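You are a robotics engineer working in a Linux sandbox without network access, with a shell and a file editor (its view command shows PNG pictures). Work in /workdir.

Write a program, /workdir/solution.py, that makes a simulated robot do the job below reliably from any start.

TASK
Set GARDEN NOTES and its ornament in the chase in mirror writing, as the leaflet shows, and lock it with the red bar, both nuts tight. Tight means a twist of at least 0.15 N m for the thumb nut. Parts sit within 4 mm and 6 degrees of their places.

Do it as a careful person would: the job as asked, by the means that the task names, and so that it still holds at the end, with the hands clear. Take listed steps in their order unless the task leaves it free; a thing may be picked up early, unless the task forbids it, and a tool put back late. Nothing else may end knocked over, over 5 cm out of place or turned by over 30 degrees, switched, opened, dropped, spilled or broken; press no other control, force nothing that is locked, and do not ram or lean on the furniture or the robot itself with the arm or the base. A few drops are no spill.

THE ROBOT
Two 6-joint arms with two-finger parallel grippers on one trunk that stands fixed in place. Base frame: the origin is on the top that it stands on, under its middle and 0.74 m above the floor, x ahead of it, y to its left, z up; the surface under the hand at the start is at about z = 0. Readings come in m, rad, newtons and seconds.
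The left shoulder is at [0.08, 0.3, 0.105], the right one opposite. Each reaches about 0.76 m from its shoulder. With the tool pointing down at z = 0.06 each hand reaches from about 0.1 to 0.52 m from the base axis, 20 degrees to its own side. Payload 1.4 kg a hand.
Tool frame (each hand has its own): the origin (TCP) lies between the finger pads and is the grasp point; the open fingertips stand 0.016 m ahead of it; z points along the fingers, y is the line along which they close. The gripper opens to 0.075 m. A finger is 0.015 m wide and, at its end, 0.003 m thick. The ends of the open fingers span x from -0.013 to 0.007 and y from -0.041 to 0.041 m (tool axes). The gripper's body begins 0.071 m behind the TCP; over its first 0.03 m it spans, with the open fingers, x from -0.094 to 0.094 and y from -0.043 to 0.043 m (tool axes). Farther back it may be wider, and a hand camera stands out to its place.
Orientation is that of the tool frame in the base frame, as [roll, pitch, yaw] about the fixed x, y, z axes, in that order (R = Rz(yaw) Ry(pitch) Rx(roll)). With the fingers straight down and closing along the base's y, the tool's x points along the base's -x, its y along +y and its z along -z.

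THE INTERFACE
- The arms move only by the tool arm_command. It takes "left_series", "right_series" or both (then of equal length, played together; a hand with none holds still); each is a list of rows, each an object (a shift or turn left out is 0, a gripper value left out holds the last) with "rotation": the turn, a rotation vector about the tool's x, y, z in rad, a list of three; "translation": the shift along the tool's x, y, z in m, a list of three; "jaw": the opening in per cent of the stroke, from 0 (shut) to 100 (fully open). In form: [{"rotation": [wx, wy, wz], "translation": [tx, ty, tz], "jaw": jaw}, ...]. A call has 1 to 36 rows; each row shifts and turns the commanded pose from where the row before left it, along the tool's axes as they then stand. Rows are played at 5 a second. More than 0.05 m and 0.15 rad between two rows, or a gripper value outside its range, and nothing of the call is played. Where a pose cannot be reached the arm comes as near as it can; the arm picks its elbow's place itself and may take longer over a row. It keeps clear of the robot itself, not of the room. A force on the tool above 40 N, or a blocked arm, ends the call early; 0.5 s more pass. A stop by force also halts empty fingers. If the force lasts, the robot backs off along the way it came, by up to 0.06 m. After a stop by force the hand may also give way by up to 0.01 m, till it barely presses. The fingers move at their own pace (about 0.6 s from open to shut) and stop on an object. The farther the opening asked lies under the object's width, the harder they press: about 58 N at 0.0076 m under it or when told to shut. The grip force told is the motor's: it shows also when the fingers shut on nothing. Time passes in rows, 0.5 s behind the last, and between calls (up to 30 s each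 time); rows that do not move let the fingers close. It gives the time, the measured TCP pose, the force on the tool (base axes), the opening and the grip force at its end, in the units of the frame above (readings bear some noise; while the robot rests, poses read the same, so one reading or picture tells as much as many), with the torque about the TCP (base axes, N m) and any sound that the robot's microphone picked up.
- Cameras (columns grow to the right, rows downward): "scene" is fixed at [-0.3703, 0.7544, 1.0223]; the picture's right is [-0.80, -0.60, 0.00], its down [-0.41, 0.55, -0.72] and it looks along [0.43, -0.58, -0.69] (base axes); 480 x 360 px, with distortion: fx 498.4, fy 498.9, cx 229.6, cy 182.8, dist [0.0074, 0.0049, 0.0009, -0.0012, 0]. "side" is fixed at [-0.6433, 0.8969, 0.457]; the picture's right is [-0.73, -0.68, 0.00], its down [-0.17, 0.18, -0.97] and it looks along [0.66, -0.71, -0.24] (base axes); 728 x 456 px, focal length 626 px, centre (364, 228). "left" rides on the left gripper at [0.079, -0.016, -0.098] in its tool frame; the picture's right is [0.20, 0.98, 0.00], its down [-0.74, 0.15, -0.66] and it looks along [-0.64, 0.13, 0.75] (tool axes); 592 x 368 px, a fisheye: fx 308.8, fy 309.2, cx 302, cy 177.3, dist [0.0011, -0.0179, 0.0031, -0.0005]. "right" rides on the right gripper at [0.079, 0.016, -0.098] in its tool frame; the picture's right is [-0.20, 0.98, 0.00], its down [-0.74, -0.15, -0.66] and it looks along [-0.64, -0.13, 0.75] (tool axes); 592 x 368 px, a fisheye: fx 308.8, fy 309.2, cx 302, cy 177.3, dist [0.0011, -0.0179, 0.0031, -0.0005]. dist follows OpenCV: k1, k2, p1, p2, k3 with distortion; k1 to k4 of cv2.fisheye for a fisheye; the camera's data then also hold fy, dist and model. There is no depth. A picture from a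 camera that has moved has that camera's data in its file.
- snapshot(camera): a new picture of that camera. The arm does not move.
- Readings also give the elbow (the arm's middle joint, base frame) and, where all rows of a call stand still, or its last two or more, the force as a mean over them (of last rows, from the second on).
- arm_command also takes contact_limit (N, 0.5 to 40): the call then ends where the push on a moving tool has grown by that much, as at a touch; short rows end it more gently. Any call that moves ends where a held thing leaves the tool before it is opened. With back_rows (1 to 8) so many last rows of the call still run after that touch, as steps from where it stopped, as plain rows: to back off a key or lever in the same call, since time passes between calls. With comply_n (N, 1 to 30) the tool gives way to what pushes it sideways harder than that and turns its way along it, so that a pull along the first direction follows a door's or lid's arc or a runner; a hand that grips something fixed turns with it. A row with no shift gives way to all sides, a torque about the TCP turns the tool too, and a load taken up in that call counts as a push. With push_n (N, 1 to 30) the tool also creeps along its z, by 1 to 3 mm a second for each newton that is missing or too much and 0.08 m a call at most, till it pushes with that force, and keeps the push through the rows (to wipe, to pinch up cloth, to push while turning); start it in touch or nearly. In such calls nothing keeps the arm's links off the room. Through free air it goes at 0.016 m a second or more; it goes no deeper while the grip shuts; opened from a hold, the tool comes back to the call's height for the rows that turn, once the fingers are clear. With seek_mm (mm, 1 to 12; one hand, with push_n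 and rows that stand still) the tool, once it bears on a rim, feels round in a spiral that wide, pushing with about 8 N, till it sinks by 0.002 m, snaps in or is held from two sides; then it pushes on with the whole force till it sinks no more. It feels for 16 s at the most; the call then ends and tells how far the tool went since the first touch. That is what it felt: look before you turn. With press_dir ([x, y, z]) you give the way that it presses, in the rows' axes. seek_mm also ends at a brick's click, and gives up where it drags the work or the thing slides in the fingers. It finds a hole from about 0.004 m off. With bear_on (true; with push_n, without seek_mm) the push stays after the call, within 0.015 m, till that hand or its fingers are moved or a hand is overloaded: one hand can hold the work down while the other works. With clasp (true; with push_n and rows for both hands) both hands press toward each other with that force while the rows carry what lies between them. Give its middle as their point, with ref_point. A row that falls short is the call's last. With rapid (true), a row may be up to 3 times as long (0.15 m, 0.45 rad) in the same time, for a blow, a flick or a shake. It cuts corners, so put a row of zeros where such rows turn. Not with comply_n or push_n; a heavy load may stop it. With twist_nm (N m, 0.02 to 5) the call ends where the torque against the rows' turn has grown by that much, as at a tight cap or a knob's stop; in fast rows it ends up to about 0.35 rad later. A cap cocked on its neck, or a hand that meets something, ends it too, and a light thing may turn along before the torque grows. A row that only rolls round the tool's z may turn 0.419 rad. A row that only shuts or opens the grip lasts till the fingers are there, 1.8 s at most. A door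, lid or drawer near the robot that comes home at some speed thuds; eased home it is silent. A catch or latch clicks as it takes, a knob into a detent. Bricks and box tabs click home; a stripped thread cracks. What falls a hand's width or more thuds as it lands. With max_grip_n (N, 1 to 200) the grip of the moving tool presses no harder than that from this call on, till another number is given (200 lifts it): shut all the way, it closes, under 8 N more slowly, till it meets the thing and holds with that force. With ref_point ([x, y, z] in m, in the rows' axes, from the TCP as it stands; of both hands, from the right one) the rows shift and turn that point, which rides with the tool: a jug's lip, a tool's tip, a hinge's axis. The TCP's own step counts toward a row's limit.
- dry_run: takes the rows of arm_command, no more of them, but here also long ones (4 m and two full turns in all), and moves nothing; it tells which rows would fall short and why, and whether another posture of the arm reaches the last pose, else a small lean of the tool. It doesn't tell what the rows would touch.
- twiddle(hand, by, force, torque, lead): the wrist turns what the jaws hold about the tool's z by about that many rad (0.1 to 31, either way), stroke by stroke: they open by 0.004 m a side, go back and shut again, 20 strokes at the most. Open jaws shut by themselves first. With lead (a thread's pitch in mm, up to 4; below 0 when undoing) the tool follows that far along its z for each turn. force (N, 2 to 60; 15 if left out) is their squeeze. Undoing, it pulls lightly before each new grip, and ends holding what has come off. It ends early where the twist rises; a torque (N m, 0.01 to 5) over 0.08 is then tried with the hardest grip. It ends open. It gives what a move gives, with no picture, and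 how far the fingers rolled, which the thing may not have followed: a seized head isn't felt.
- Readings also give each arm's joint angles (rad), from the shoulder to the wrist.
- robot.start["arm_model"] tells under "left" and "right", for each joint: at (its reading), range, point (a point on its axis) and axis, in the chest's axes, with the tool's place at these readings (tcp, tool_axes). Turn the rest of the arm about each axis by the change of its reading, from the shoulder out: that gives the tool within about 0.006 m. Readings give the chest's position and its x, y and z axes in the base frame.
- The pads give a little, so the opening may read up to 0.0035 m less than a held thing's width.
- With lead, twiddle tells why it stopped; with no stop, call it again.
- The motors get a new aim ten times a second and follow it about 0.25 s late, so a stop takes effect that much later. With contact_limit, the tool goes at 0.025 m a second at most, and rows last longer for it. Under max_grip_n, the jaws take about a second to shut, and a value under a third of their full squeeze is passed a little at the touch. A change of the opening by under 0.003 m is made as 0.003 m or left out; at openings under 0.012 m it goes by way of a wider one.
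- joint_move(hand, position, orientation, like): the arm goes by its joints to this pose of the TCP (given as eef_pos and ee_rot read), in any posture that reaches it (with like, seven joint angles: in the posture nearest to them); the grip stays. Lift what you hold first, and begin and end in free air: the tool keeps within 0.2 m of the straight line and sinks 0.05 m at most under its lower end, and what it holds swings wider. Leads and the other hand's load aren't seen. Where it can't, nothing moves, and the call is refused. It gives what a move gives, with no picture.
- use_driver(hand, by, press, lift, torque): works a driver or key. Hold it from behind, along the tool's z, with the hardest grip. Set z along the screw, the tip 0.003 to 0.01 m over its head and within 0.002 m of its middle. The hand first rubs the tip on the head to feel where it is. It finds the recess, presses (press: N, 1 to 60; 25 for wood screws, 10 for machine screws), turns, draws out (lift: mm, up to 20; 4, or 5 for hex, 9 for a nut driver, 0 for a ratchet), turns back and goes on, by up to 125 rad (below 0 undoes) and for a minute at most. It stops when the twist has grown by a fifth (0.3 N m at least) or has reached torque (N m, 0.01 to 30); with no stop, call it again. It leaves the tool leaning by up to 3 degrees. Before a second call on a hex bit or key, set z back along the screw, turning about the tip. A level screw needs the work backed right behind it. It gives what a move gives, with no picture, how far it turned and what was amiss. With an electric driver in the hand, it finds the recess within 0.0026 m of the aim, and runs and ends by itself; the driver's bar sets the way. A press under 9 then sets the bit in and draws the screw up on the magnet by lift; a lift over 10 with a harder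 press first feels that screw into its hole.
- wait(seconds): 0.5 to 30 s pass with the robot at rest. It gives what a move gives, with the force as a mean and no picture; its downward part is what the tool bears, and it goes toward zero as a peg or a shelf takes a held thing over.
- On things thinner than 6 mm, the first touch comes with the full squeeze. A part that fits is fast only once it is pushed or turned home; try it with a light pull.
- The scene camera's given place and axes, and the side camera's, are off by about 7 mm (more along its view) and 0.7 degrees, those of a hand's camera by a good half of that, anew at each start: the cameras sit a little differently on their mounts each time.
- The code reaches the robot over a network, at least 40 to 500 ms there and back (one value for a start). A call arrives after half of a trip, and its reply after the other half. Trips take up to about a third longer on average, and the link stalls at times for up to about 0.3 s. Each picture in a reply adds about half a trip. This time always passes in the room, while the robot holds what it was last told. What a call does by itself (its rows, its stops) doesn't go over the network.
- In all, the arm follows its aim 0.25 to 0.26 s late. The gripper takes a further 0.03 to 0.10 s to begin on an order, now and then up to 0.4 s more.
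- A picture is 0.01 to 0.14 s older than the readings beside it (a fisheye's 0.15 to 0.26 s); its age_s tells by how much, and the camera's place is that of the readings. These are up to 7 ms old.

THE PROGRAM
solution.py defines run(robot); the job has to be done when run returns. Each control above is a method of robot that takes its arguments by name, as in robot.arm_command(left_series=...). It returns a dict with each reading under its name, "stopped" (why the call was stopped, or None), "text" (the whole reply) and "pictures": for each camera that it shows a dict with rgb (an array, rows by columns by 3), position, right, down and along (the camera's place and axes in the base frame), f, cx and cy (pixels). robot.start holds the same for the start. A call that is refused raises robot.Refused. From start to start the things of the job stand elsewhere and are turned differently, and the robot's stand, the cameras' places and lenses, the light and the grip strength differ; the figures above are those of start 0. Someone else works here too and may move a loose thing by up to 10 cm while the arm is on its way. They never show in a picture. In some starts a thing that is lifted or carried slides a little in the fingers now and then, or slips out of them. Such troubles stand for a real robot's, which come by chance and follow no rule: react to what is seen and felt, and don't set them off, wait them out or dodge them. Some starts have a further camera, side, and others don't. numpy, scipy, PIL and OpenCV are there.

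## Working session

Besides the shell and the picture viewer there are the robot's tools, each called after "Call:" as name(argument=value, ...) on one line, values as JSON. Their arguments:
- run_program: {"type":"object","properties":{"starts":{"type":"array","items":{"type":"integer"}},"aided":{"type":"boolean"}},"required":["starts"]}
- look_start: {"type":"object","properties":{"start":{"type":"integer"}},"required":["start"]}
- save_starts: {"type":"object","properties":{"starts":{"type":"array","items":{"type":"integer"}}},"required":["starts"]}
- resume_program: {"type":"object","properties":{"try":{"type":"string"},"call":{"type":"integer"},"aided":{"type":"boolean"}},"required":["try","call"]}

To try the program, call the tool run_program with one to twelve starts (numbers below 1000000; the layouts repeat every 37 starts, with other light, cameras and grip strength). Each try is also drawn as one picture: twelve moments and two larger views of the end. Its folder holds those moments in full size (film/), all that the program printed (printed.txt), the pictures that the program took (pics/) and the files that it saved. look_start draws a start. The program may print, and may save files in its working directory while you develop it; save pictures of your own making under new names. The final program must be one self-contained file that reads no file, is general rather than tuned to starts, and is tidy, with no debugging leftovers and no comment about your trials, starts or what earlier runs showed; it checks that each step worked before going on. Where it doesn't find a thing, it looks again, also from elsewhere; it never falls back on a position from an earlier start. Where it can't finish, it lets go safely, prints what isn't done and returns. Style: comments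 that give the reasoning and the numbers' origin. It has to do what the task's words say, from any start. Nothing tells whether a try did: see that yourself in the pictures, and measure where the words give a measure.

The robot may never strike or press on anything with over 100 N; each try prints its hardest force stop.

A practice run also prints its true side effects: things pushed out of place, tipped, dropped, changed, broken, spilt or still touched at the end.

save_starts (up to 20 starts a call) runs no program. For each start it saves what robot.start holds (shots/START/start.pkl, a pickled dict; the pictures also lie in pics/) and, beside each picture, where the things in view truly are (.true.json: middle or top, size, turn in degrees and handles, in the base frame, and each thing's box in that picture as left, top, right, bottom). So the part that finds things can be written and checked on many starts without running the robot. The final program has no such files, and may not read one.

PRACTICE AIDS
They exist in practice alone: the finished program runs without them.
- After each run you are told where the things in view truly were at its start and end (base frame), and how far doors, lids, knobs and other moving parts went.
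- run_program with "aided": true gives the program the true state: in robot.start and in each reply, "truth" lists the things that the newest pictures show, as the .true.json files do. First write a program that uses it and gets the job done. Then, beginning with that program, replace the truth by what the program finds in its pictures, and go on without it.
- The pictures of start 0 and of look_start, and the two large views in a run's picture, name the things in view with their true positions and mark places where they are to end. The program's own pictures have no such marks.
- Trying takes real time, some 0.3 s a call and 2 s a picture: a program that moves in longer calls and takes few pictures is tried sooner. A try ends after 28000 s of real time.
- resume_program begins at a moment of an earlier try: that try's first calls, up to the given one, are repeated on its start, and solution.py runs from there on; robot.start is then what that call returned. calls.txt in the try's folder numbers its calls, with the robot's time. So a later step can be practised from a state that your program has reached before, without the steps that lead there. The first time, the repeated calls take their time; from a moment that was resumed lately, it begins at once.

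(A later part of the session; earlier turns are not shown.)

```bash
cd /workdir; cat src/i_look.py; cat dev/x_tumble.py; cat dev/tumb.py
```

```text
# ---------------------------------------------------------------- looking

# The table within the arms' reach, as a map with a cell for each centimetre.
CELL, CORNER = 0.01, np.array([-0.1, -0.9])
GRID = np.stack([*np.meshgrid(CORNER[X] + CELL * np.arange(90), CORNER[Y] + CELL * np.arange(180)), np.zeros((180, 90))], -1)

# The table before the arms, and the strip in which the wall on the right is sought, with a cell for each 3 mm across.
AHEAD = GRID[50:130, 15:60]
STRIP = np.stack(np.broadcast_arrays(np.arange(0.05, 0.5, 0.01)[:, None], np.arange(-0.37, -0.95, -0.003), 0), -1)


def disc(radius):
    return cv2.getStructuringElement(cv2.MORPH_ELLIPSE, (2 * round(radius / CELL) + 1,) * 2)


def well_within(shown, cell=CELL):
    """Where the middle of a small part, and of a long one, may lie for a picture to show enough of it."""
    return np.array([cv2.erode(np.uint8(shown), disc(radius * CELL / cell)) for radius in (0.02, 0.06)]) > 0


def on_map(image, points, outside=0):
    return View.pick(image, (points[..., :2] - CORNER) / CELL, outside)


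class Scene(World):
    """The tracked world, and how pictures add parts to it and take them out."""

    def __init__(self, robot):
        super().__init__([Arm(name, robot) for name in ("right", "left")])
        self.arms[0].other, self.arms[1].other = self.arms[::-1]
        self.robot, self.views, self.fixed, self.wall_rays, self.astray = robot, {}, [], [], set()
        # Where parts have lain, where the table is seen to be bare (above 0) or not, and what is worth a look
        # for a small part and for a long one.
        self.used, self.bare = np.zeros(GRID.shape[:2], np.uint8), np.zeros(GRID.shape[:2], np.float32)
        self.interest = np.zeros((2, *GRID.shape[:2]))

    def of_kind(self, kind):
        return [thing for thing in self.things if thing.kind == kind]

    def loose(self):
        return [t for t in self.things if t.kind != "chase" and t not in self.fixed and t.parent not in self.arms]

    def mind(self, place, radius, weight):
        self.interest = np.maximum(self.interest, weight * (length(GRID[..., :2] - place[:2]) < radius))

    def lose(self, thing):
        """It is not where it was; it can have been moved by 10 cm. Gone astray from a hand or in the chase, it may
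        lie among others or on top of them."""
        if thing.sure:
            self.mind(thing.pose[:3, 3], 0.13, 3)
            self.bare[length(GRID - thing.pose[:3, 3]) < 0.13] = 0
            if thing.parent:
                self.astray.add(upright(thing.kind))
        self.remove(thing)

    def snapshot(self, arm):
        return View(self.robot.snapshot(camera=arm.name)["pictures"][arm.name])

    def look(self, arm, search=(), reaches=(6, 4, 2)):
        """Take a picture and track; search it for these kinds, and for any that are not where they were."""
        view = self.views[arm] = self.snapshot(arm)
        self.age_slack(arm)
        view.hide_robot(arm, self.arms)
        view.camera, view.ink_blur = arm.pose @ arm.mount, INK_BLUR - arm.errors[arm.BLUR]
        if view.camera[Z, 3] > 0.22 or not arm.casts:
            arm.casts += view.cast_over(AHEAD)
        view.rgb /= np.median(arm.casts or [np.ones(3)], 0).astype(np.float32)
        self.seek_wall(arm, view)
        view.paint_over(self.wall() + 0.015)
        self.absorb(arm, view, sight(view, search), reaches)
        gone = [t for t in self.loose() if t.shown > 0.6 * t.outline and t.support < (0.33 if t.sure else 0.55)
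                and view.shows(t.pose[None, None, :3, 3], view.camera)[1].all()]
        for thing in gone:
            self.lose(thing)
        if sought := {thing.kind for thing in gone} | self.astray.intersection(search):
            self.seek(arm, view, sought)
        for thing in self.fixed:
            thing.doubted |= thing.kind in WIDTH and thing.shown > 0.5 * thing.outline and thing.support < 0.45
        for thing in self.loose():
            if thing.kind in ("S", *TUMBLED) and thing.confirmed:
                self.vote_on(thing, view)
        self.chart(arm, view)
        return view

    def seek(self, arm, view, kinds):
        """Search a picture once more, for what is lost among the known parts."""
        known = [thing for thing in self.things if thing.kind in WIDTH and thing.confirmed and thing is not arm.held]
        self.absorb(arm, view, sight(view, kinds, known), (6, 4, 2))

    def seek_tumbled(self, arm, view, kinds):
        """Search a picture for blocks of these kinds that have gone astray and not landed upright."""
        if boxes := [box for box in TUMBLED if upright(box) in self.astray.intersection(kinds)]:
            self.absorb(arm, view, sight_tumbled(view, boxes, [thing for thing in self.things if thing.confirmed]), (6, 4, 2))

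    def vote_on(self, thing, view):
        """The bows of the S differ by only 1.2 mm, and a tumbled block shows its face to one side only.
        So all pictures vote on which way round these lie, near ones more."""
        doubt = raggedness if thing.kind == "S" else bareness
        as_is, turned = (doubt(view, thing.kind, thing.pose @ turn(Z, angle)) for angle in (0, np.pi))
        thing.votes += np.nan_to_num(turned - as_is) / length((thing.pose - view.camera)[:3, 3]) ** 2
        if thing.votes < 0:
            thing.votes = -thing.votes
            self.turn_round(thing)

    def seek_wall(self, arm, view):
        """The wall is bluer than the table by about 0.15. Keep the rays to its foot, where the hue steps up for good."""
        pixels, good = view.shows(STRIP, view.camera)
        hues = np.where(good, -woodiness(*cv2.split(View.pick(cv2.blur(view.rgb, (3, 3)), pixels))), np.nan)
        means = np.lib.stride_tricks.sliding_window_view(hues, 5, 1).mean(2)
        before, behind, far = means[:, :-12], means[:, 5:-7], means[:, 12:]
        steps = np.where((np.abs(before) < 0.08) & (np.minimum(behind, far) - before > 0.07), behind - before, 0)
        rows = np.flatnonzero(steps.max(1) > 0)
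        if len(rows) >= 8:
            columns = steps.argmax(1)[rows] + 4
            rays = view.rays((pixels[rows, columns] + pixels[rows, columns + 1]) / 2)
            self.wall_rays = self.wall_rays[-11:] + [(arm, arm.joints, rays)]

    def rightmost(self):
        """The least y of the parts, and of the room that the right arm has at its start."""
        return min([apply(thing.pose, footprint(thing.kind))[:, Y].min() for thing in self.things if thing.sure] + [-0.41])

    def wall_feet(self):
        """The y of points on the wall's foot. Its rays are laid on the table anew, as the arms' errors get better known."""
        feet, limit = [], self.rightmost() + 0.015
        for arm, joints, rays in self.wall_rays:
            camera = arm.tool_at(joints) @ arm.mount
            rays = rays @ camera[:3, :3].T
            feet += [y for y in camera[Y, 3] - camera[Z, 3] * rays[:, Y] / rays[:, Z] if y < limit]
        return feet if len(feet) >= 15 else []

    def wall(self):
        """The wall's y. Till it is seen, it may stand right behind the parts or the bare table."""
        return np.median(self.wall_feet() or min([self.rightmost() - 0.01, *GRID[(self.bare > 0).sum(1) > 12, 0, Y] + 0.04]))

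    def chart(self, arm, view):
        """Enter in the maps what the picture shows."""
        pixels, good = view.shows(GRID, view.camera)
        self.interest[well_within(good)] *= 0.3
        covered = np.zeros(good.shape, np.uint8)
        covered[good] = cast(self.things, self.poses_in(arm), view.rays(pixels[good]))[2] >= 0
        good &= cv2.dilate(covered, disc(CELL)) == 0
        r, g, b = cv2.split(View.pick(cv2.blur(view.rgb, (3, 3)), pixels))
        plain = (np.abs(r - b) < 0.11 * (r + b)) & (np.abs(r - g) < 0.05 * (r + g))
        self.bare = np.clip(self.bare + np.float32(good * (2 * plain - 1)), -2, 2)
        for thing in self.things:
            if thing.sure and thing.parent is None:
                corners = (apply(thing.pose, footprint(thing.kind))[:, :2] - CORNER) / CELL
                cv2.fillConvexPoly(self.used, np.int32(np.rint(corners)), 1)

    def pair_up(self, arm, view, sighted):
        """Which known thing is each sighted part? All pairs must agree on how far the arm errs.

        Where several agree on more than the filter thinks possible, the filter is wrong about the arm."""
        poses, sensitivity, pairs = self.poses_in(arm), arm.sensitivity(), []
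        for kind, pose, _ in sighted:
            pixel = view.project(apply(inverse(view.camera) @ pose, crown(kind)))
            for thing in self.of_kind(kind):
                index = self.things.index(thing)
                points = np.tile(apply(poses[index], crown(kind)), (2, 1))
                rows = self.rows(arm, sensitivity, poses, points, view.slopes(points, np.eye(2)), np.full(2, index))
                near = length(pixel - view.project(points[0])) < 12 + 3 * np.sqrt(np.trace(rows @ self.covariance @ rows.T))
                off = (on_plane(view, pixel, thing) - thing.pose[:3, 3])[:2]
                if length(off) < 0.1 and abs(wrap(yaw_of(thing.pose) - yaw_of(pose), min(PERIOD[kind], np.pi))) < 15 * DEG:
                    pairs.append((thing, pixel, off, near))
        groups = [([pair for pair in pairs if length(pair[2] - off) < 0.022], length(off)) for _, _, off, _ in pairs]
        group = max(groups, key=lambda group: len(group[0]) - group[1], default=[[]])[0]
        expected = [pair for pair in group if pair[3]]
        if len(group) > 2 * len(expected) + 1:
            self.loosen(arm, arm.SPREAD)
            expected = group
        return [(thing, crown(thing.kind), pixel) for thing, pixel, _, _ in expected]

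    def absorb(self, arm, view, sighted, reaches):
        """Update from a picture, and take in the sighted parts that are new."""
        first = view.camera
        self.update(arm, view, reaches, self.pair_up(arm, view, sighted))
        new = []
        for kind, pose, share in sorted(sighted, key=lambda entry: entry[0] != "chase"):
            pose = view.camera @ inverse(first) @ pose
            pixel = view.project(apply(inverse(view.camera) @ pose, crown(kind)))
            thing = Thing(kind, turn(Z, yaw_of(pose)))
            thing.local[:2, 3] = on_plane(view, pixel, thing)[:2]
            if share > 0.58 and self.admit(thing, pixel, share, view, pose):
                new.append((thing, crown(kind), pixel))
        if new:
            self.update(arm, view, reaches, new)
        for thing, _, _ in new:
            if not thing.confirmed:
                self.remove(thing)

    def admit(self, thing, pixel, share, view, fitted):
        """Add a sighted part, unless a known one at its place fits the picture as well."""
        if thing.kind == "chase" and self.of_kind("chase"):
            return False
        rivals = [t for t in self.things if "chase" not in (t.kind, thing.kind)
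                  and length((on_plane(view, pixel, t) - t.pose[:3, 3])[:2]) < 0.016]
        for rival in rivals:
            if rival not in self.loose() or rival.confirmed and try_out(view, rival.kind, rival.pose)[0] > share - 0.05:
                return False
        for rival in rivals:
            self.remove(rival)
        for chase in self.of_kind("chase"):
            # What lies within the chase's outline lies on its floor.
            raised_thing = Thing(thing.kind, shift(z=FLOOR * MM))
            local = inverse(chase.pose) @ shift(*on_plane(view, pixel, raised_thing)[:2]) @ turn(Z, yaw_of(thing.pose))
            if np.all(np.abs(local[:2, 3]) < np.array([SIDE, CHASE_Y]) * MM):
                thing.parent, thing.local = chase, shift(*local[:2, 3], FLOOR * MM) @ turn(Z, yaw_of(local))
        for content in self.things if thing.kind == "chase" else ():
            if content.parent and content.parent not in self.arms:
                content.parent = thing
        self.add(thing, lying(0.03, 0.1))
        if thing.kind in self.astray:
            # A nut's outline hardly tells its tilt.
            tilt = 0 if thing.kind == "nut" else 0.06
            thing.local = thing.local @ inverse(thing.pose) @ (fitted if tilt else level(fitted, fitted[Z, 3]))
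            self.loosen(thing, [0, 0, 0.01, tilt, tilt, 0])
        return True


def on_plane(view, pixel, thing):
    """Where a pixel's ray meets the level of the thing's top."""
    eye, ray = view.camera[:3, 3], view.camera[:3, :3] @ view.rays(pixel)
    return eye + ray * (apply(thing.pose, crown(thing.kind))[Z] - eye[Z]) / ray[Z]


def x_roll(job,thing,parity):
    room=Room(job.scene,thing);ends={}
    lo,hi=-SHAPES[thing.kind][0].high,SHAPES[thing.kind][0].high
    box=np.array([(x,y,z) for x in(lo[0],hi[0]) for y in(lo[1],hi[1]) for z in(0,crown(thing.kind)[2])])
    for g in grips_on(thing.kind):
        if abs(g.tilt)>30*DEG and g.quarter%2==parity and (thing.kind in WIDTH or g.pose[Y,Z]<-.5):
            R=pose_of(np.r_[0,0,0,turn(Z,g.quarter*np.pi/2)[:3,Y]*-np.sign(g.tilt)*ROLL]);P=apply(R,box);R=shift(-P[:,0].mean(),-P[:,1].mean(),-P[:,2].min())@R
            for arm in job.scene.arms: ends[arm,g.quarter,g.tilt]=(*room.best_spot(arm,thing,g,R),arm,g)
    m=room.next_move(thing,[(c,a,g) for c,_,a,g in ends.values() if c<np.inf],thing.pose,[]);last=m.spot is None
    if last: m=m._replace(spot=ends[m.arm,m.grip.quarter,m.grip.tilt][1])
    job.take(m);job.put_down(m.arm,m.spot);job.banned.clear();return last
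def x_tumble(job,kind,mode):
    note('XTUMBLE',kind,mode,'call',job.scene.robot.n,'t %.0f'%job.scene.robot.t)
    for stage in range(1+(mode=='face')):
        for _ in range(4):
            try:
                if x_roll(job,job.find(kind)[0],int(mode=='end' or stage==1)): break
            except Trouble as e:
                print('x',e)
                for a in job.scene.arms: job.free_hand(a)
    print('tumbled',kind,mode)
def x_right(job,kind):
    for _ in range(8):
        try:
            t=job.find(kind)[0];note('XFOUND',t.kind,'votes %.1f'%t.votes,'t %.0f'%job.scene.robot.t)
            if t.kind==kind: return print('righted',kind)
            m=Room(job.scene,t).next_roll(t,job.banned);job.take(m);job.put_down(m.arm,m.spot);job.banned.clear()
        except Trouble as e:
            print('r',e)
            for a in job.scene.arms: job.free_hand(a)
            if 'to be found' in str(e): return
def x_plan(robot,n):
    rng=np.random.default_rng(int(abs(robot.start['left_eef_pos'][2])*1e5+robot.start['pictures']['left']['rgb'].sum()))
    return list(zip(map(str,rng.permutation([*'DRAGSTO','leaf'])[:n]),map(str,rng.permutation(['side','end','face']))))
_sw=Job.sound_wall
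def sound_wall(self):
    _sw(self)
    for kind,mode in x_plan(self.scene.robot,XN):
        x_tumble(self,kind,mode)
        if XRIGHT: x_right(self,kind)
    if XRIGHT: raise Cap()
Job.sound_wall=sound_wall
# tumb.py run kind first last : sight tumbled blocks in recorded glances
exec(open('/workdir/dev/S.py').read())
run,kind,a0,a1=sys.argv[1],sys.argv[2],int(sys.argv[3]),int(sys.argv[4]);ims=[]
for r in recs(run,range(a0,a1)):
    sc,a=state(r);v=view_of(r,sc,a);v.rgb/=np.median(a.casts or [np.ones(3)],0).astype(np.float32);v.paint_over(sc.wall()+.015)
    t=time.time();f=sight_tumbled(v,[b for b in TUMBLED if upright(b)==kind],[t for t in sc.things if t.confirmed])
    print(r['n'],r['h'][0],'%.1fs'%(time.time()-t),' | '.join('%s %.2f %s y%d b%.2f/%.2f'%(k.split()[-1],s,(p[:3,3]*1e3).round().astype(int),yaw_of(p)/DEG,bareness(v,k,p),bareness(v,k,p@turn(Z,np.pi))) for k,p,s in f if s>.45))
```

```bash
cd /workdir; for s in 223 224 225 226 227 228 229 230; do echo == $s; ls runs/032_start$s | head -20 | tr '\n' ' ' | cut -c1-200; echo; grep -h -E "XTUMBLE|XFOUND|^r |^x |righted|tumbled" runs/032_start$s/printed.txt runs/032_start$s/log* 2>/dev/null | cut -c1-110 | head -40; done
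```

```text
== 223
calls.txt film film.png log.txt looks.pkl pics printed.txt solution.py texts.txt 

[155] tumbled A face
[196] righted A
[212] tumbled D side
[239] righted D
[253] tumbled O end
[274] righted O
XTUMBLE A face call 100 t 262
!! tumbled A face
XFOUND A on its end votes 0.0 t 419
XFOUND A on its end votes 0.0 t 438
XFOUND A on its side votes 0.0 t 474
XFOUND A votes 0.0 t 533
!! righted A
XTUMBLE D side call 196 t 533
!! tumbled D side
XFOUND D on its side votes 0.8 t 600
XFOUND D votes 0.0 t 661
!! righted D
XTUMBLE O end call 239 t 661
!! tumbled O end
XFOUND O on its end votes 0.0 t 717
XFOUND O votes 0.0 t 761
!! righted O
== 224
calls.txt film film.png log.txt looks.pkl pics printed.txt solution.py texts.txt 

[73] tumbled D end
[95] righted D
[131] tumbled G face
[202] righted G
[216] tumbled T side
[304] righted T
XTUMBLE D end call 38 t 97
!! tumbled D end
XFOUND D on its end votes 0.3 t 208
XFOUND D votes 0.0 t 249
!! righted D
XTUMBLE G face call 95 t 249
!! tumbled G face
XFOUND G on its end votes 0.0 t 383
XFOUND G on its face votes 0.7 t 437
XFOUND G on its face votes 1.2 t 498
XFOUND G on its side votes 0.7 t 524
XFOUND G votes 0.0 t 568
!! righted G
XTUMBLE T side call 202 t 568
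!! tumbled T side
XFOUND T on its end votes 0.0 t 732
XFOUND T on its side votes 0.0 t 769
XFOUND T on its side votes 0.9 t 783
XFOUND T on its side votes 5.2 t 798
XFOUND T on its side votes 0.5 t 813
XFOUND T on its side votes 5.6 t 828
XFOUND T votes 0.0 t 878
!! righted T
== 225
calls.txt film film.png log.txt looks.pkl pics printed.txt solution.py texts.txt 

[56] tumbled A side
[162] righted A
[178] tumbled leaf end
[198] righted leaf
[233] tumbled T face
XTUMBLE A side call 42 t 123
!! tumbled A side
XFOUND A on its side votes 0.0 t 180
XFOUND A on its side votes 0.0 t 215
XFOUND A on its side votes 0.7 t 253
XFOUND A on its end votes 0.0 t 389
XFOUND A on its face votes 0.6 t 475
XFOUND A votes 0.0 t 515
!! righted A
XTUMBLE leaf end call 162 t 515
!! tumbled leaf end
XFOUND leaf on its end votes 0.7 t 576
XFOUND leaf votes 0.0 t 620
!! righted leaf
XTUMBLE T face call 198 t 620
!! tumbled T face
XFOUND T on its side votes 0.0 t 740
XFOUND T on its side votes 6.0 t 756
XFOUND T on its side votes 6.0 t 798
== 226
calls.txt film film.png log.txt looks.pkl pics printed.txt solution.py texts.txt 

[62] tumbled O side
[83] righted O
[179] tumbled R face
[183] righted R
[198] tumbled leaf end
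[227] righted leaf
XTUMBLE O side call 46 t 130
!! tumbled O side
XFOUND O on its side votes 0.9 t 186
XFOUND O votes 0.0 t 234
!! righted O
XTUMBLE R face call 83 t 234
!! tumbled R face
XFOUND R votes 0.0 t 533
!! righted R
XTUMBLE leaf end call 183 t 533
!! tumbled leaf end
XFOUND leaf on its side votes 0.0 t 611
XFOUND leaf votes 0.0 t 677
!! righted leaf
== 227
calls.txt film film.png log.txt looks.pkl pics printed.txt solution.py texts.txt 

[125] tumbled leaf face
[163] righted leaf
[179] tumbled R side
[210] righted R
[256] tumbled O end
XTUMBLE leaf face call 56 t 149
!! tumbled leaf face
XFOUND leaf on its end votes 0.3 t 342
XFOUND leaf on its end votes 0.3 t 377
XFOUND leaf votes 0.0 t 443
!! righted leaf
XTUMBLE R side call 163 t 443
!! tumbled R side
XFOUND R on its side votes 0.0 t 504
XFOUND R on its side votes 0.6 t 527
XFOUND R votes 0.0 t 574
!! righted R
XTUMBLE O end call 210 t 574
!! tumbled O end
XFOUND O on its face votes 20.3 t 682
XFOUND O on its face votes 20.3 t 728
== 228
calls.txt film film.png log.txt looks.pkl pics printed.txt solution.py texts.txt 

[49] tumbled A end
[71] righted A
[135] tumbled R face
XTUMBLE A end call 32 t 88
!! tumbled A end
XFOUND A on its end votes 0.0 t 145
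XFOUND A votes 0.0 t 193
!! righted A
XTUMBLE R face call 71 t 193
!! tumbled R face
XFOUND R on its end votes 0.2 t 573
XTUMBLE G side call 254 t 817
== 229
calls.txt film film.png log.txt looks.pkl pics printed.txt solution.py texts.txt 

[57] tumbled leaf end
[84] righted leaf
[115] tumbled R face
[119] righted R
[134] tumbled A side
XTUMBLE leaf end call 30 t 80
!! tumbled leaf end
XFOUND leaf on its side votes 0.5 t 181
XFOUND leaf votes 0.0 t 243
!! righted leaf
XTUMBLE R face call 84 t 243
!! tumbled R face
XFOUND R votes 0.0 t 344
!! righted R
XTUMBLE A side call 119 t 344
!! tumbled A side
XFOUND A on its end votes 0.4 t 393
XFOUND A on its end votes 0.4 t 424
XFOUND A on its end votes 0.4 t 450
XFOUND A on its end votes 0.5 t 470
XFOUND A on its end votes 0.0 t 494
XFOUND A on its side votes 0.0 t 516
XFOUND A on its side votes 4.7 t 529
XFOUND A on its face votes 0.0 t 600
== 230
calls.txt film film.png log.txt looks.pkl pics printed.txt solution.py texts.txt 

[75] tumbled G end
[98] righted G
[123] tumbled D side
[145] righted D
[205] tumbled T face
XTUMBLE G end call 58 t 170
!! tumbled G end
XFOUND G on its end votes 0.0 t 228
XFOUND G votes 0.0 t 270
!! righted G
XTUMBLE D side call 98 t 270
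!! tumbled D side
XFOUND D on its side votes 0.0 t 364
XFOUND D votes 0.0 t 408
!! righted D
XTUMBLE T face call 145 t 408
!! tumbled T face
XFOUND T on its side votes 0.3 t 587
XFOUND T on its side votes 0.0 t 625
XFOUND T on its side votes 0.0 t 663
XFOUND T on its face votes 0.0 t 701
XFOUND T on its side votes 0.0 t 738
XFOUND T on its face votes 0.0 t 777
XFOUND T on its side votes 0.4 t 818
XFOUND T on its side votes 4.9 t 840
```

```bash
cd /workdir; cat dev/S.py dev/show.py dev/reg.py | head -150; cat src/g_find.py
```

```text
import glob,os
os.environ.setdefault('OMP_NUM_THREADS','1');os.environ.setdefault('OPENBLAS_NUM_THREADS','1')
for f in sorted(glob.glob('/workdir/src/*.py'))+['/workdir/dev/reg.py']: exec(compile(open(f).read(),f,'exec'))
def sheet(ims,n,f='/tmp/m1.png'):
    ims=list(ims)
    while len(ims)%n: ims.append(ims[0]*0)
    cv2.imwrite(f,np.vstack([np.hstack(ims[r:r+n]) for r in range(0,len(ims),n)])[:,:,::-1])
def overlay(rgb,view,things,poses,k=2,gam=1):
    im=cv2.resize((255*(rgb/255.)**gam).astype(np.uint8),None,fx=k,fy=k,interpolation=cv2.INTER_CUBIC)
    e=Edges(view,things,poses,2)
    if len(e.pixels):
        for u,a,b in zip(e.pixels,e.offsets,e.steepness): cv2.circle(im,tuple(np.round((u*k+(k-1)/2)*4).astype(int)),3,(0,255,0) if abs(a)<1 and b>.04 else (0,0,255),-1,shift=2)
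    return im
def recs(run,ns=None):
    f=open(f'/workdir/runs/{run}/looks.pkl','rb')
    while True:
        try: r=pickle.load(f)
        except (EOFError,pickle.UnpicklingError): return
        if ns is None or r['n'] in ns: r['pic']['rgb']=cv2.imdecode(r['pic']['rgb'],1);r['run']=run;yield r
class PicRobot:
    def __init__(s,r): s.r=r
    def snapshot(s,camera): return dict(pictures={camera:s.r['pic']})
def state(r,key='after'):
    sc=loads(r[key],PicRobot(r));arm=sc.arms[r['h']=='left'];return sc,arm
def replay(r):
    sc,arm=state(r,'before');sc.look(arm,*r['args'][0],**r['args'][1]);return sc,arm
def view_of(r,sc,arm): v=View(r['pic']);v.hide_robot(arm,sc.arms);v.camera=arm.pose@arm.mount;v.ink_blur=INK_BLUR-arm.errors[arm.BLUR];return v
def draw(r,k=1.5,gam=.8,label=True,st=None,dots=True):
    sc,a=st or state(r);v=view_of(r,sc,a);ps=sc.poses_in(a)
    im=overlay(r['pic']['rgb'],v,sc.things,ps,k,gam) if sc.things and dots else cv2.resize((255*(r['pic']['rgb']/255.)**gam).astype(np.uint8),None,fx=k,fy=k,interpolation=cv2.INTER_CUBIC)
    for t,p in zip(sc.things,ps):
        if label and t.shown: cv2.putText(im,'%s %.2f'%(t.kind,t.support),tuple(int(z) for z in v.project(p[:3,3])*k+[-20,22]),0,.4,(200,0,200),1,cv2.LINE_AA)
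    cv2.putText(im,'%s %d %s'%(r['run'],r['n'],r['tag']),(4,14),0,.45,(255,255,0),1,cv2.LINE_AA)
    return im
# show.py run n1 n2 ... [k=1.3] [raw] [re] -> /tmp/m1.png
exec(open('/workdir/dev/S.py').read())
a=sys.argv[2:];k=float(([x[2:] for x in a if x.startswith('k=')]+[1.3])[0]);ns=[int(x) for x in a if x.isdigit()]
ims=[draw(r,k,dots='raw' not in a,label='raw' not in a,st=replay(r) if 're' in a else None) for r in recs(sys.argv[1],ns)]
sheet(ims,1 if len(ims)==1 else 2 if len(ims)<=4 or k>1 else 3)

# ======== dev only ========
import pickle,time,sys,types,io,zlib,traceback
np.set_printoptions(precision=1,suppress=True,linewidth=220)
U6=np.r_[[1e3]*3,[57.3]*3]
_m=types.ModuleType('sol');sys.modules['sol']=_m
for _k,_c in list(globals().items()):
    if isinstance(_c,type) and _c.__module__==Thing.__module__ and _k!='Thing': _c.__module__='sol';setattr(_m,_k,_c)
Thing.__module__='sol';_m.Thing=Thing
class Pk(pickle.Pickler):
    def persistent_id(s,o):
        if type(o).__name__=='Log': return 'robot'
        if isinstance(o,dict) and ('pictures' in o or 'truth' in o): return ('d',{k:v for k,v in o.items() if k not in('pictures','truth')})
        if isinstance(o,View) and not s.views: return 'view'
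def dumps(o,views=False): f=io.BytesIO();p=Pk(f);p.views=views;p.dump(o);return zlib.compress(f.getvalue(),1)
def loads(b,robot=None):
    u=pickle.Unpickler(io.BytesIO(zlib.decompress(b)));u.persistent_load=lambda i:robot if i=='robot' else None if i=='view' else i[1];return u.load()
KIND={'type chase':'chase','spacing stick':'stick','leaf block':'leaf','red clamp bar':'bar'}
def kind_of(t): return KIND.get(t['name']) or ('nut' if 'nut' in t['name'] else t['name'][7].upper())
def tpose(t): return shift(*t['centre'][:2],0)@turn(Z,t['yaw']*DEG)
# ---------------------------------------------------------------- finding

def stencils(kind, cell, count, size):
    """Top views of a part at count turns, size mm wide, with cell mm to a pixel."""
    shade = {INK: 1, STICK: 1, RED: 1, PLATE: 0.6, WALL: -1, HOLE: kind == "nut"}
    cells, found = int(size / cell) // 2 * 2 + 1, []
    for angle in np.arange(count) * PERIOD[kind] / count:
        image = np.zeros((cells * 4, cells * 4), np.float32)
        for prism in SHAPES[kind]:
            loops = [loop @ turn(Z, angle)[:2, :2].T * 4 / cell + cells * 2 - 0.5 for loop in prism.loops]
            cv2.fillPoly(image, [np.int32(loop * 8) for loop in loops], float(shade.get(prism.material, 0)), shift=3)
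        image = cv2.GaussianBlur(cv2.resize(image, (cells, cells), interpolation=cv2.INTER_AREA), (0, 0), 0.6)
        # Long parts are cut out with a margin of 12 mm, so that their neighbours don't count.
        x, y, wide, high = cv2.boundingRect(np.uint8(np.abs(image) > 0.3))
        x, y = (max(0, min(a, cells - a - b) - int(12 / cell)) for a, b in ((x, wide), (y, high)))
        found.append((kind, angle, image[y:cells - y, x:cells - x]))
    return found


def woodiness(r, g, b):
    """A block's wood measures 0.15 to 0.25, the table and the ink less than 0.1."""
    return (r - b) / (r + b + 6)


def inkiness(r, g, b):
    """Wood and table are yellow, ink is not, even where it shines. Only what lies near wood counts."""
    yellow, window = r - 0.7 * b, np.ones((13, 13), np.uint8)
    around = cv2.morphologyEx(yellow, cv2.MORPH_CLOSE, window)
    wood = cv2.blur(woodiness(r, g, b), (2, 2)) > 0.1
    return (around - yellow) / (np.abs(around) + 12) * cv2.dilate(np.uint8(wood), window, iterations=2)


def redness(r, g, b):
    return (r - g) / (r + g + 6)


def dimness(image):
    around = cv2.morphologyEx(image, cv2.MORPH_CLOSE, np.ones((11, 11), np.uint8))
    return (around - image) / (around + 12)


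def hollowness(r, g, b):
    """Brass loses its colour where it shines, so a nut is found by its dark hole."""
    return dimness(g)


def coolness(r, g, b):
    return np.clip(-woodiness(r, g, b) / 0.12, 0, 1) * np.clip(2 * g / np.median(g) - 1.5, -0.6, 0.5)


# For each family: height and cell (mm) of the top view, the measure, its range on the part, the least correlation,
# the least share in view, and the stencils.
FAMILIES = [
    (22, 1.5, inkiness, (0.2, 1), 0.75, 0.97, [s for k in WIDTH for s in stencils(k, 1.5, round(PERIOD[k] / DEG / 10), 44)]),
    (6, 2.5, redness, (0.06, 0.21), 0.65, 0.7, stencils("stick", 2.5, 45, 185)),
    (5, 2.5, redness, (0.23, 1), 0.65, 0.75, stencils("bar", 2.5, 45, 185)),
    (NUT_TOP, 1, hollowness, (0.25, 1), 0.75, 0.97, stencils("nut", 1, 1, 17)),
    (10, 4, coolness, (0.1, 1), 0.7, 0.6, stencils("chase", 4, 60, 280)),
]


def top_view(view, height, cell, reach=0.3):
    """The picture laid on a level plane round the camera: colours, where they count, and the first cell's place."""
    eye = view.camera[:3, 3]
    steps = np.arange(-reach, reach, cell)
    points = np.stack([*np.meshgrid(steps + eye[X], steps + eye[Y]), np.full((len(steps),) * 2, height)], -1)
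    pixels, good = view.shows(points, view.camera)
    x, y, wide, high = cv2.boundingRect(np.uint8(good))
    window = slice(y, y + max(high, 1)), slice(x, x + max(wide, 1))
    return View.pick(view.rgb, pixels[window]), good[window], points[y, x]


def try_out(view, kind, pose):
    """Fit a lone part to the picture: the share of its outline that is found (the worst side counts
    half), and its pose. A long part or a tumbled block may have one side hidden."""
    thing, spread = Thing(kind, inverse(view.camera) @ pose), np.array([0.005, 0.005, 0.01, 0.04, 0.04, 0.15])
    total = np.zeros(6)
    for reach in (8, 5, 3, 2, 2):
        edges = Edges(view, [thing], [thing.local], reach)
        slopes = edges.slopes @ thing.local[:3, :3]
        rows = np.c_[slopes, np.cross(apply(inverse(thing.local), edges.points), slopes)] * edges.weights[:, None]
        step = np.linalg.solve(rows.T @ rows + np.diag(spread ** -2),
                               rows.T @ (edges.offsets * edges.weights) - total / spread ** 2)
        thing.nudge(step)
        total += step
    support, sides = edges.support(0)
    needed = 3 if kind in LONG or kind in TUMBLED else 4
    return (support + min(sides.values())) / 2 if len(sides) >= needed else 0.0, view.camera @ thing.local


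def raggedness(view, kind, pose):
    """How unevenly the picture's edges lie along the outline of a block's face; a sharp fit scatters by 0.4 pixels."""
    local = inverse(view.camera) @ try_out(view, kind, pose)[1]
    edges = Edges(view, [Thing(kind, local)], [local], 3)
    offsets = edges.offsets[edges.inky]
    return np.log1p(((offsets - np.median(offsets)) / 0.4) ** 2).mean() if len(offsets) > 30 else np.nan


def bareness(view, kind, pose, on_top=False):
    """Above 0 if the top of a tumbled block, or the side that should be its face, is bare wood. Ink would cover
    40 per cent or more. A side that is turned away says nothing."""
    local, steps = inverse(view.camera) @ pose, np.linspace(-0.8, 0.8, 8)
    points = [(a, b, 1) if on_top else (a, -1, (b + 1) / 2) for a in steps for b in steps]
    points = apply(local, points * SHAPES[kind][0].high)
    facing = (-local[:3, Z] if on_top else local[:3, Y]) @ points.mean(0) / length(points.mean(0))
    pixels = view.project(points)[None]
    if facing < 0.25 or View.pick(view.hidden, pixels, 1).any():
        return 0.0
    return facing * (np.mean(woodiness(*cv2.split(View.pick(view.rgb, pixels))) > 0.11) - 0.8)


def sight_tumbled(view, kinds, known):
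    """Like sight, for tumbled blocks. They show as patches of wood, of 3 to 20 square cm, where no part is known."""
    colours, good, origin = top_view(view, 0.012, 0.002)
    rays = apply(inverse(view.camera), origin + np.c_[np.argwhere(good)[:, ::-1], np.zeros(good.sum())] * 0.002)
    poses = [inverse(view.camera) @ thing.pose for thing in known]
    good[good] = cast(known, poses, rays / length(rays)[:, None])[2] < 0
    wood = cv2.morphologyEx(np.uint8(good & (woodiness(*cv2.split(colours)) > 0.11)), cv2.MORPH_OPEN, np.ones((4, 4)))
    found, (_, _, measures, middles) = [], cv2.connectedComponentsWithStats(wood)
    for middle in middles[(75 < measures[:, cv2.CC_STAT_AREA]) & (measures[:, cv2.CC_STAT_AREA] < 500)]:
        tried = [(kind, *try_out(view, kind, shift(*(origin[:2] + middle * 0.002)) @ turn(Z, angle * DEG))[::-1])
                 for kind in kinds for angle in range(0, 360, 30)]
        kind, pose, share = max(tried, key=lambda entry: entry[2])
        if bareness(view, kind, pose, on_top=True) > 0:
            found.append((kind, pose, share))
    return found


def sight(view, kinds, known=()):
    """The parts in the picture that are of these kinds or their families: (kind, pose, share of outline found).

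    A block with close neighbours is unlike its stencil. So known blocks are blanked out, and with them the bright
    gaps between blocks, where the chase's bluish floor passes for ink."""
    found = []
    for height, cell, measure, (least, most), alike, in_view, family in FAMILIES:
        if not any(kind in kinds for kind, _, _ in family):
            continue
        colours, good, origin = top_view(view, height * MM, cell * MM)
        if good.sum() < 100:
            continue
        colours[~good] = np.median(colours[good, 1])
        # What is hidden speaks neither for a part nor against it.
        image = np.float32(np.where(good, measure(*cv2.split(colours)), least / 2))
        if known and measure is inkiness:
            image[good & (dimness(colours[..., 0]) < 0.1)] = 0
            for thing in known:
                corners = (apply(thing.pose, footprint(thing.kind)) - origin)[:, :2] / (cell * MM)
                cv2.fillConvexPoly(image, np.int32(np.rint(corners)), 0)
        # A faint grain keeps the correlation from finding shapes in blank areas.
        grainy = image + np.float32(np.indices(image.shape).sum(0) % 2 * least / 3)
        best = np.zeros(image.shape, np.float32)
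        for _, _, stencil in family:
            padded = np.pad(grainy, [(n // 2, n // 2) for n in stencil.shape])
            best = np.maximum(best, cv2.matchTemplate(padded, stencil, cv2.TM_CCOEFF_NORMED))
        apart = np.ones((min(family[0][2].shape),) * 2, np.uint8)
        for peak in np.argwhere((best > alike) & (best == cv2.dilate(best, apart)))[:, ::-1]:
            guesses = []
            for kind, angle, stencil in family:
                patch = cv2.getRectSubPix(grainy, np.add(stencil.shape[::-1], 4), peak.astype(float))
                _, likeness, _, corner = cv2.minMaxLoc(cv2.matchTemplate(patch, stencil, cv2.TM_CCOEFF_NORMED))
                guesses.append((likeness, kind, angle, peak + corner - 2, stencil))
            guesses.sort(key=lambda guess: -guess[0])
            cells = np.argwhere(guesses[0][4] > 0.55)[:, ::-1] + peak - np.array(guesses[0][4].shape[::-1]) // 2
            values, shown = View.pick(image, cells), View.pick(np.uint8(good), cells) > 0
            if shown.mean() < in_view or not least < np.median(values[shown]) < most:
                continue
            # D, G and O, or S and the leaf either way up, correlate much alike; their outlines tell them apart.
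            tried = []
            for likeness, kind, angle, middle, _ in guesses:
                new = all(kind != k or abs(wrap(angle - yaw_of(p), PERIOD[k])) > 40 * DEG for k, p, _ in tried)
                if new and len(tried) < 4 and likeness > guesses[0][0] - 0.1:
                    share, pose = try_out(view, kind, shift(*(origin[:2] + middle * cell * MM)) @ turn(Z, angle))
                    tried.append((kind, pose, share))
            found += [entry for entry in sorted(tried, key=lambda entry: entry[2])[-1:] if entry[2] > 0.5]
    return found
```

```bash
cd /workdir; cat src/h_move.py; cat dev/xlib.py | head -80
```

```text
# ---------------------------------------------------------------- moving

# How far each joint rests from its aim through friction, as its readings show.
DEAD_BAND = np.array([2.5, 6, 5, 9.5, 6.5, 10]) * 1e-3


def line(start, end, pace, least):
    """Poses from start to end in steps of at most pace, and of 3.5 rad for each metre of it; more than least of them."""
    step = step_of(inverse(start) @ end)
    count = int(max(length(step[:3]) / pace, length(step[3:]) / 3.5 / pace, least)) + 1
    return [start @ pose_of(step * (i + 1) / count) for i in range(count)]


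def raised(pose, height):
    return shift(z=height) @ pose


class Arm(ArmModel):
    """Moves a hand to true poses."""

    def __init__(self, name, robot):
        super().__init__(name)
        self.robot, self.reply, self.held, self.grip = robot, robot.start, None, None
        self.read(robot.start)
        self.aim, self.trim = self.motor_pose(self.joints), np.zeros(6)
        self.other, self.idled, self.casts, self.barred = None, True, [], []

    def motor_pose(self, joints):
        return self.foot @ chain(joints)[-1]

    def take_in(self, reply):
        """While one hand is commanded, the other's commanded pose sinks to its measured one."""
        self.reply, self.other.idled = reply, True
        self.read(reply)
        self.other.read(reply)

    def reset_aim(self):
        """Rows count from the commanded pose, which a stop, falling short or idling leave unknown; so set it anew."""
        self.aim, self.idled = self.motor_pose(self.joints), False
        try:
            self.take_in(self.robot.joint_move(
                hand=self.name, position=self.aim[:3, 3].tolist(), like=list(self.reply[self.name + "_joint angles"]),
                orientation=Rotation.from_matrix(self.aim[:3, :3]).as_euler("xyz").tolist()))
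        except self.robot.Refused as refusal:
            print("The aim could not be set anew:", refusal)

    def play(self, aims=(), jaw=None, rest=0, **options):
        """Send the motors through these poses, one to a row. True if they stopped early, as the options ask."""
        aims = list(aims)
        aims += [aims[-1] if aims else self.aim] * rest
        for first in range(0, len(aims), 36):
            rows = []
            for aim in aims[first:first + 36]:
                step = step_of(inverse(self.aim) @ aim)
                rows.append({"translation": step[:3].tolist(), "rotation": step[3:].tolist()})
                self.aim = aim
            if jaw is not None:
                rows[0]["jaw"] = float(np.clip(jaw / STROKE * 100, 0, 100))
            try:
                self.take_in(self.robot.arm_command(**{self.name + "_series": rows}, **options))
            except self.robot.Refused as refusal:
                self.idled = True
                raise Trouble(str(refusal)) from None
            stopped = self.reply["stopped"]
            if stopped or "push_n" in options or "out of reach" in self.reply["text"]:
                self.reset_aim()
            if self.held and not self.holds(self.grip):
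                raise Trouble(f"the {self.held.kind} has slipped")
            if stopped and not options:
                raise Trouble(stopped)
            if stopped:
                return True
        return False

    def holds(self, grip):
        """The pads give by up to 3.5 mm."""
        return -0.004 < self.width - grip.span < 0.002

    def aims_for(self, postures, pace):
        if self.idled:
            self.reset_aim()
        aims, before = [self.aim], self.joints
        for joints in postures:
            # The joints that bear the arm trail their aims unequally, so at speed the hand sinks off its way.
            rows = np.abs(joints - before)[1:4].max() / 0.12
            aims += line(aims[-1], self.motor_pose(joints + self.trim), pace, rows)
            before = joints
        return aims[1:]

    def reach(self, tool):
        joints = self.joints_for(tool)
        if leeway(joints).min() < -0.01:
            raise Trouble(f"the {self.name} hand can't reach there")
        return joints

    def glide(self, *tools, pace=0.02, **options):
        """Go straight from one true pose to the next."""
        return self.play(self.aims_for(map(self.reach, tools), pace), **options)

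    def shake(self, tool, strength=1.8):
        """Go there and shake the joints ever less, so that friction leaves them near their aims."""
        joints = self.reach(tool)
        shakes = [joints + DEAD_BAND * size * (-1) ** i for i, size in enumerate(np.linspace(strength, 0.8, 6))]
        self.play(self.aims_for([joints, *shakes, joints], 0.02))

    def settle(self, tool, within=0.0015, tries=4):
        """In free air: the joints stick about 1 mm off at random, so shake again till the hand is near enough."""
        for _ in range(tries):
            self.shake(tool)
            error = length((self.pose - tool)[:3, 3] * [1, 1, 0.7])
            if error < 0.006:
                self.trim = 0.9 * self.trim + 0.3 * (self.reach(tool) - self.joints)
            else:
                self.reset_aim()
            if error < within:
                return
        if error > 0.005:
            self.barred.append(tool)
            raise Trouble(f"the {self.name} hand stays {error / MM:.0f} mm short")

    def descend(self, tool, within=0.0025):
        """Go down gently, each joint aimed ahead by what friction holds it back. Returns how high it is held up, if at all.

        Friction alone can stop the move once; what stops it twice is in the way."""
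        for limit in (7, 10):
            joints = self.reach(tool)
            ahead = np.clip((joints - self.joints) / 2, -DEAD_BAND, DEAD_BAND)
            stopped = self.play(self.aims_for([self.joints + ahead, joints + ahead], 0.005), contact_limit=limit)
            if not stopped or (self.pose - tool)[Z, 3] < within:
                return 0
        return (self.pose - tool)[Z, 3]

    def lower(self, tool, within=0.0025):
        if high := self.descend(tool, within):
            raise Trouble(f"something is in the way, {high / MM:.0f} mm too high")

    def rise(self, height):
        """Go straight up, as far as the joints allow."""
        joints = np.clip(self.joints_for(raised(self.pose, height)), LOWEST, HIGHEST)
        self.play(self.aims_for([joints], 0.012), rest=1)

    def posture_over(self, tool, points):
        """The posture nearest to a pose. A joint at its limit lets the hand sink, so it is aimed higher till the
        lowest of these points on it is where it should be."""
        lowest = apply(tool, points)[:, Z].min()
        for _ in range(8):
            joints = np.clip(self.joints_for(tool), LOWEST + 0.02, HIGHEST - 0.02)
            sag = lowest - apply(self.tool_at(joints), points)[:, Z].min()
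            if sag < 0.002:
                break
            tool = raised(tool, 1.3 * sag)
        return joints

    def arc(self, tool, points, dip, bow, begin, end):
        """Postures on a way round the arm's foot to this pose, with what the hand holds kept level.

        The way runs 10 mm higher than its ends, drawn in by dip and bowed to the left by bow. The hand turns
        between the shares begin and end."""
        ends = []
        for pose in (self.pose, tool):
            x, y, z = pose[:3, 3] - self.foot[:3, 3]
            heading, yaw = np.arctan2(y, x), np.arctan2(-pose[0, 1], pose[1, 1])
            lean = step_of(turn(Z, -yaw) @ pose @ DOWN)[3:]
            ends.append(np.r_[np.hypot(x, y), heading, z, wrap(yaw - heading), lean])
        change = np.abs(ends[1] - ends[0])
        way = change[0] + 2 * abs(dip) + 0.3 * change[1] + 2 * bow
        count = int(max(way, change[2], (change[1] + length(change[3:]) / (end - begin)) / 3.5) / 0.035) + 3
        postures = []
        for share in np.linspace(0, 1, count + 1)[1:]:
            radius, heading, z = (ends[0] + (ends[1] - ends[0]) * share)[:3]
            roll, *lean = (ends[0] + (ends[1] - ends[0]) * np.interp(share, (begin, end), (0, 1)))[3:]
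            bulge = min(1, 3.5 * share, 3.5 - 3.5 * share)
            radius -= min(dip * bulge, max(0, radius - 0.2))
            heading += bow * bulge / radius
            z += 0.01 * (share < 1)
            pose = self.foot @ turn(Z, heading) @ shift(radius, 0, z) @ turn(Z, roll) @ pose_of([0, 0, 0, *lean]) @ DOWN
            postures.append(self.posture_over(pose, points))
        return postures


LOGF=open('log.txt','a',buffering=1);JOB=[None];PLACE=[None]
_print=print;RT=[0,0,0];T0=time.time()
def note(*a): _print(*a,file=LOGF)
def print(*a): note('!!',*a);_print('[%d]'%JOB[0].scene.robot.n,*a)
def where():
    f=sys._getframe(2);n=[]
    while f and f.f_code.co_name!='run':
        if f.f_code.co_name not in('play','glide','g','look','snapshot','<listcomp>','fill','xfill','xlook'): n.append(f.f_code.co_name)
        f=f.f_back
    return '.'.join(n[:3][::-1])
CAP=6000
class Cap(BaseException): pass
_run=run
def run(robot):
    try: _run(robot)
    except Cap: _print('dev cap')
    note('END t %.0f real %.0f'%(JOB[0].scene.robot.t,time.time()-T0))
class Log:
    def __init__(s,robot,n=0): s._r=robot;s.n=n;s.start=robot.start;s.Refused=robot.Refused;s.pic=None;s.truth=None;s.t=0
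    def __getattr__(s,k):
        f=getattr(s._r,k)
        def g(**kw):
            s.n+=1;t0=time.time()
            if t0-T0>CAP: note('CAP');raise Cap()
            try: r=f(**kw)
            except s.Refused as e: note(s.n,where(),k,'REFUSED',e);raise
            RT[k=='snapshot']+=time.time()-t0;RT[2]+=k=='snapshot'
            if k=='snapshot': s.pic=r['pictures'][kw['camera']];s.truth=r.get('truth');return r
            h=kw.get('hand') or('left' if 'left_series' in kw else 'right');s.t=r['time']
            arm=[a for a in JOB[0].scene.arms if a.name==h][0];old=arm.joints,arm.width;arm.read(r)
            lag=(solve_joints(inverse(arm.foot)@arm.aim)-arm.joints)*1e3
            rel=''
            if PLACE[0] and JOB[0].scene.of_kind('chase'):
                p=inverse(JOB[0].at(PLACE[0]))@(arm.held.pose if arm.held else arm.pose)
                if length(p[:2,3])<.04: rel=('H' if arm.held else 'T')+str(step_of(p)*U6 if arm.held else p[:3,3]*1e3)
            note(s.n,'%.0f'%r['time'],h[0],where(),'' if k=='arm_command' else k,rel,'lag',lag.round().astype(int),'F',np.round(r[h+'_contact_force']).astype(int),'M%.2f'%r[h+'_moment'][2],'w%.1f'%(arm.width*1e3),('STOP '+r['stopped'][:110]) if r['stopped'] else '')
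            if 'push_n' in kw or r['stopped'] or 'short' in r['text']: _print(s.n,r['text'][:1500],file=open('texts.txt','a'))
            arm.joints,arm.width=old
            return r
        return g
_look=Scene.look
def xlook(self,arm,*a,**k):
    before=dumps(self);n0=set(self.things);v=_look(self,arm,*a,**k);R=self.robot
    pic=dict(R.pic);pic['rgb']=cv2.imencode('.png',pic['rgb'])[1]
    pickle.dump(dict(n=R.n,h=arm.name,pic=pic,truth=R.truth,before=before,args=(a,k),tag=where(),after=dumps(self)),open('looks.pkl','ab'))
    s=' '.join('%s%s:%d/%.2f'%(t.kind,'*' if t is arm.held else '' if t in n0 else '+',t.shown,t.support) for t in self.things if t is arm.held or t not in n0 or t.shown>=12 and(t.support<.6 or t.kind=='chase'))
    held='held'+str(step_of(arm.held.local@arm.grip.pose)*U6) if arm.held else ''
    note(R.n,'LOOK',arm.name[0],where(),len(self.things),s,held,'LOST '+' '.join(t.kind for t in n0 if t not in self.things) if n0-set(self.things) else '','wall%.0f'%(self.wall()*1e3) if 'glance' in where() else '')
    return v
Scene.look=xlook
_init=Job.__init__
def xinit(self,robot): JOB[0]=self;_init(self,robot if isinstance(robot,Log) else Log(robot))
Job.__init__=xinit
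_fill=Job.fill
SEEN={}
def xfill(self,places):
    place=places[0];R=self.scene.robot;i=len(self.scene.fixed);PLACE[0]=place;k=SEEN[i]=SEEN.get(i,-1)+1
    open('ck%02d%s.pkl'%(i,'_%d'%k if k else ''),'wb').write(dumps((self,R.n),True));note('=====',i,place.kind,'call',R.n,'t %.0f'%R.t,'real %.0f moves %.0f pics %.0f n %d cpu %.0f'%(time.time()-T0,*RT,time.process_time()))
    if i>LAST: raise Cap()
    _fill(self,places);t=self.scene.fixed[-1];note('DONE',i,place.kind,step_of(inverse(self.at(place))@t.pose)*U6,'%d/%.2f'%(t.shown,t.support))
_audit=Job.audit
def audit(self):
    old=list(self.scene.fixed);_audit(self)
    if len(old)>len(self.scene.fixed): t=old[len(self.scene.fixed)];print('AUDIT back to',len(self.scene.fixed),t.kind,t.doubted,self.misfit(t,PLACES[len(self.scene.fixed)]))
Job.audit=audit;Thing.doubted=False
Job.fill=xfill;LAST=99
_take=Job.take
def take(self,m):
    note('TAKE',m.thing.kind,m.arm.name,m.grip.quarter,round(m.grip.tilt/DEG),'s'*bool(m.grip.slide)+'L'*int(m.symmetry[2,2]<.99),'cost %.1f'%m.cost,m.thing.pose[:2,3]*1e3,'' if m.spot is None else 'spot%s'%(m.spot[:2,3]*1e3));_take(self,m)
Job.take=take
_fm=fit_mount
def fit_mount(arm,views): a=_fm(arm,views);note('mount',arm.name,'%.2f'%a,arm.mount[:3,3]*1e3);return a
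def resume(robot,run_dir,i):
    """use as run(): continue from checkpoint i of an earlier try"""
    R=Log(robot);job,R.n=loads(open(f'/workdir/runs/{run_dir}/ck{i}.pkl','rb').read(),R);JOB[0]=job
    try: job.work()
    except Cap: _print('dev cap');return
    job.withdraw()
```

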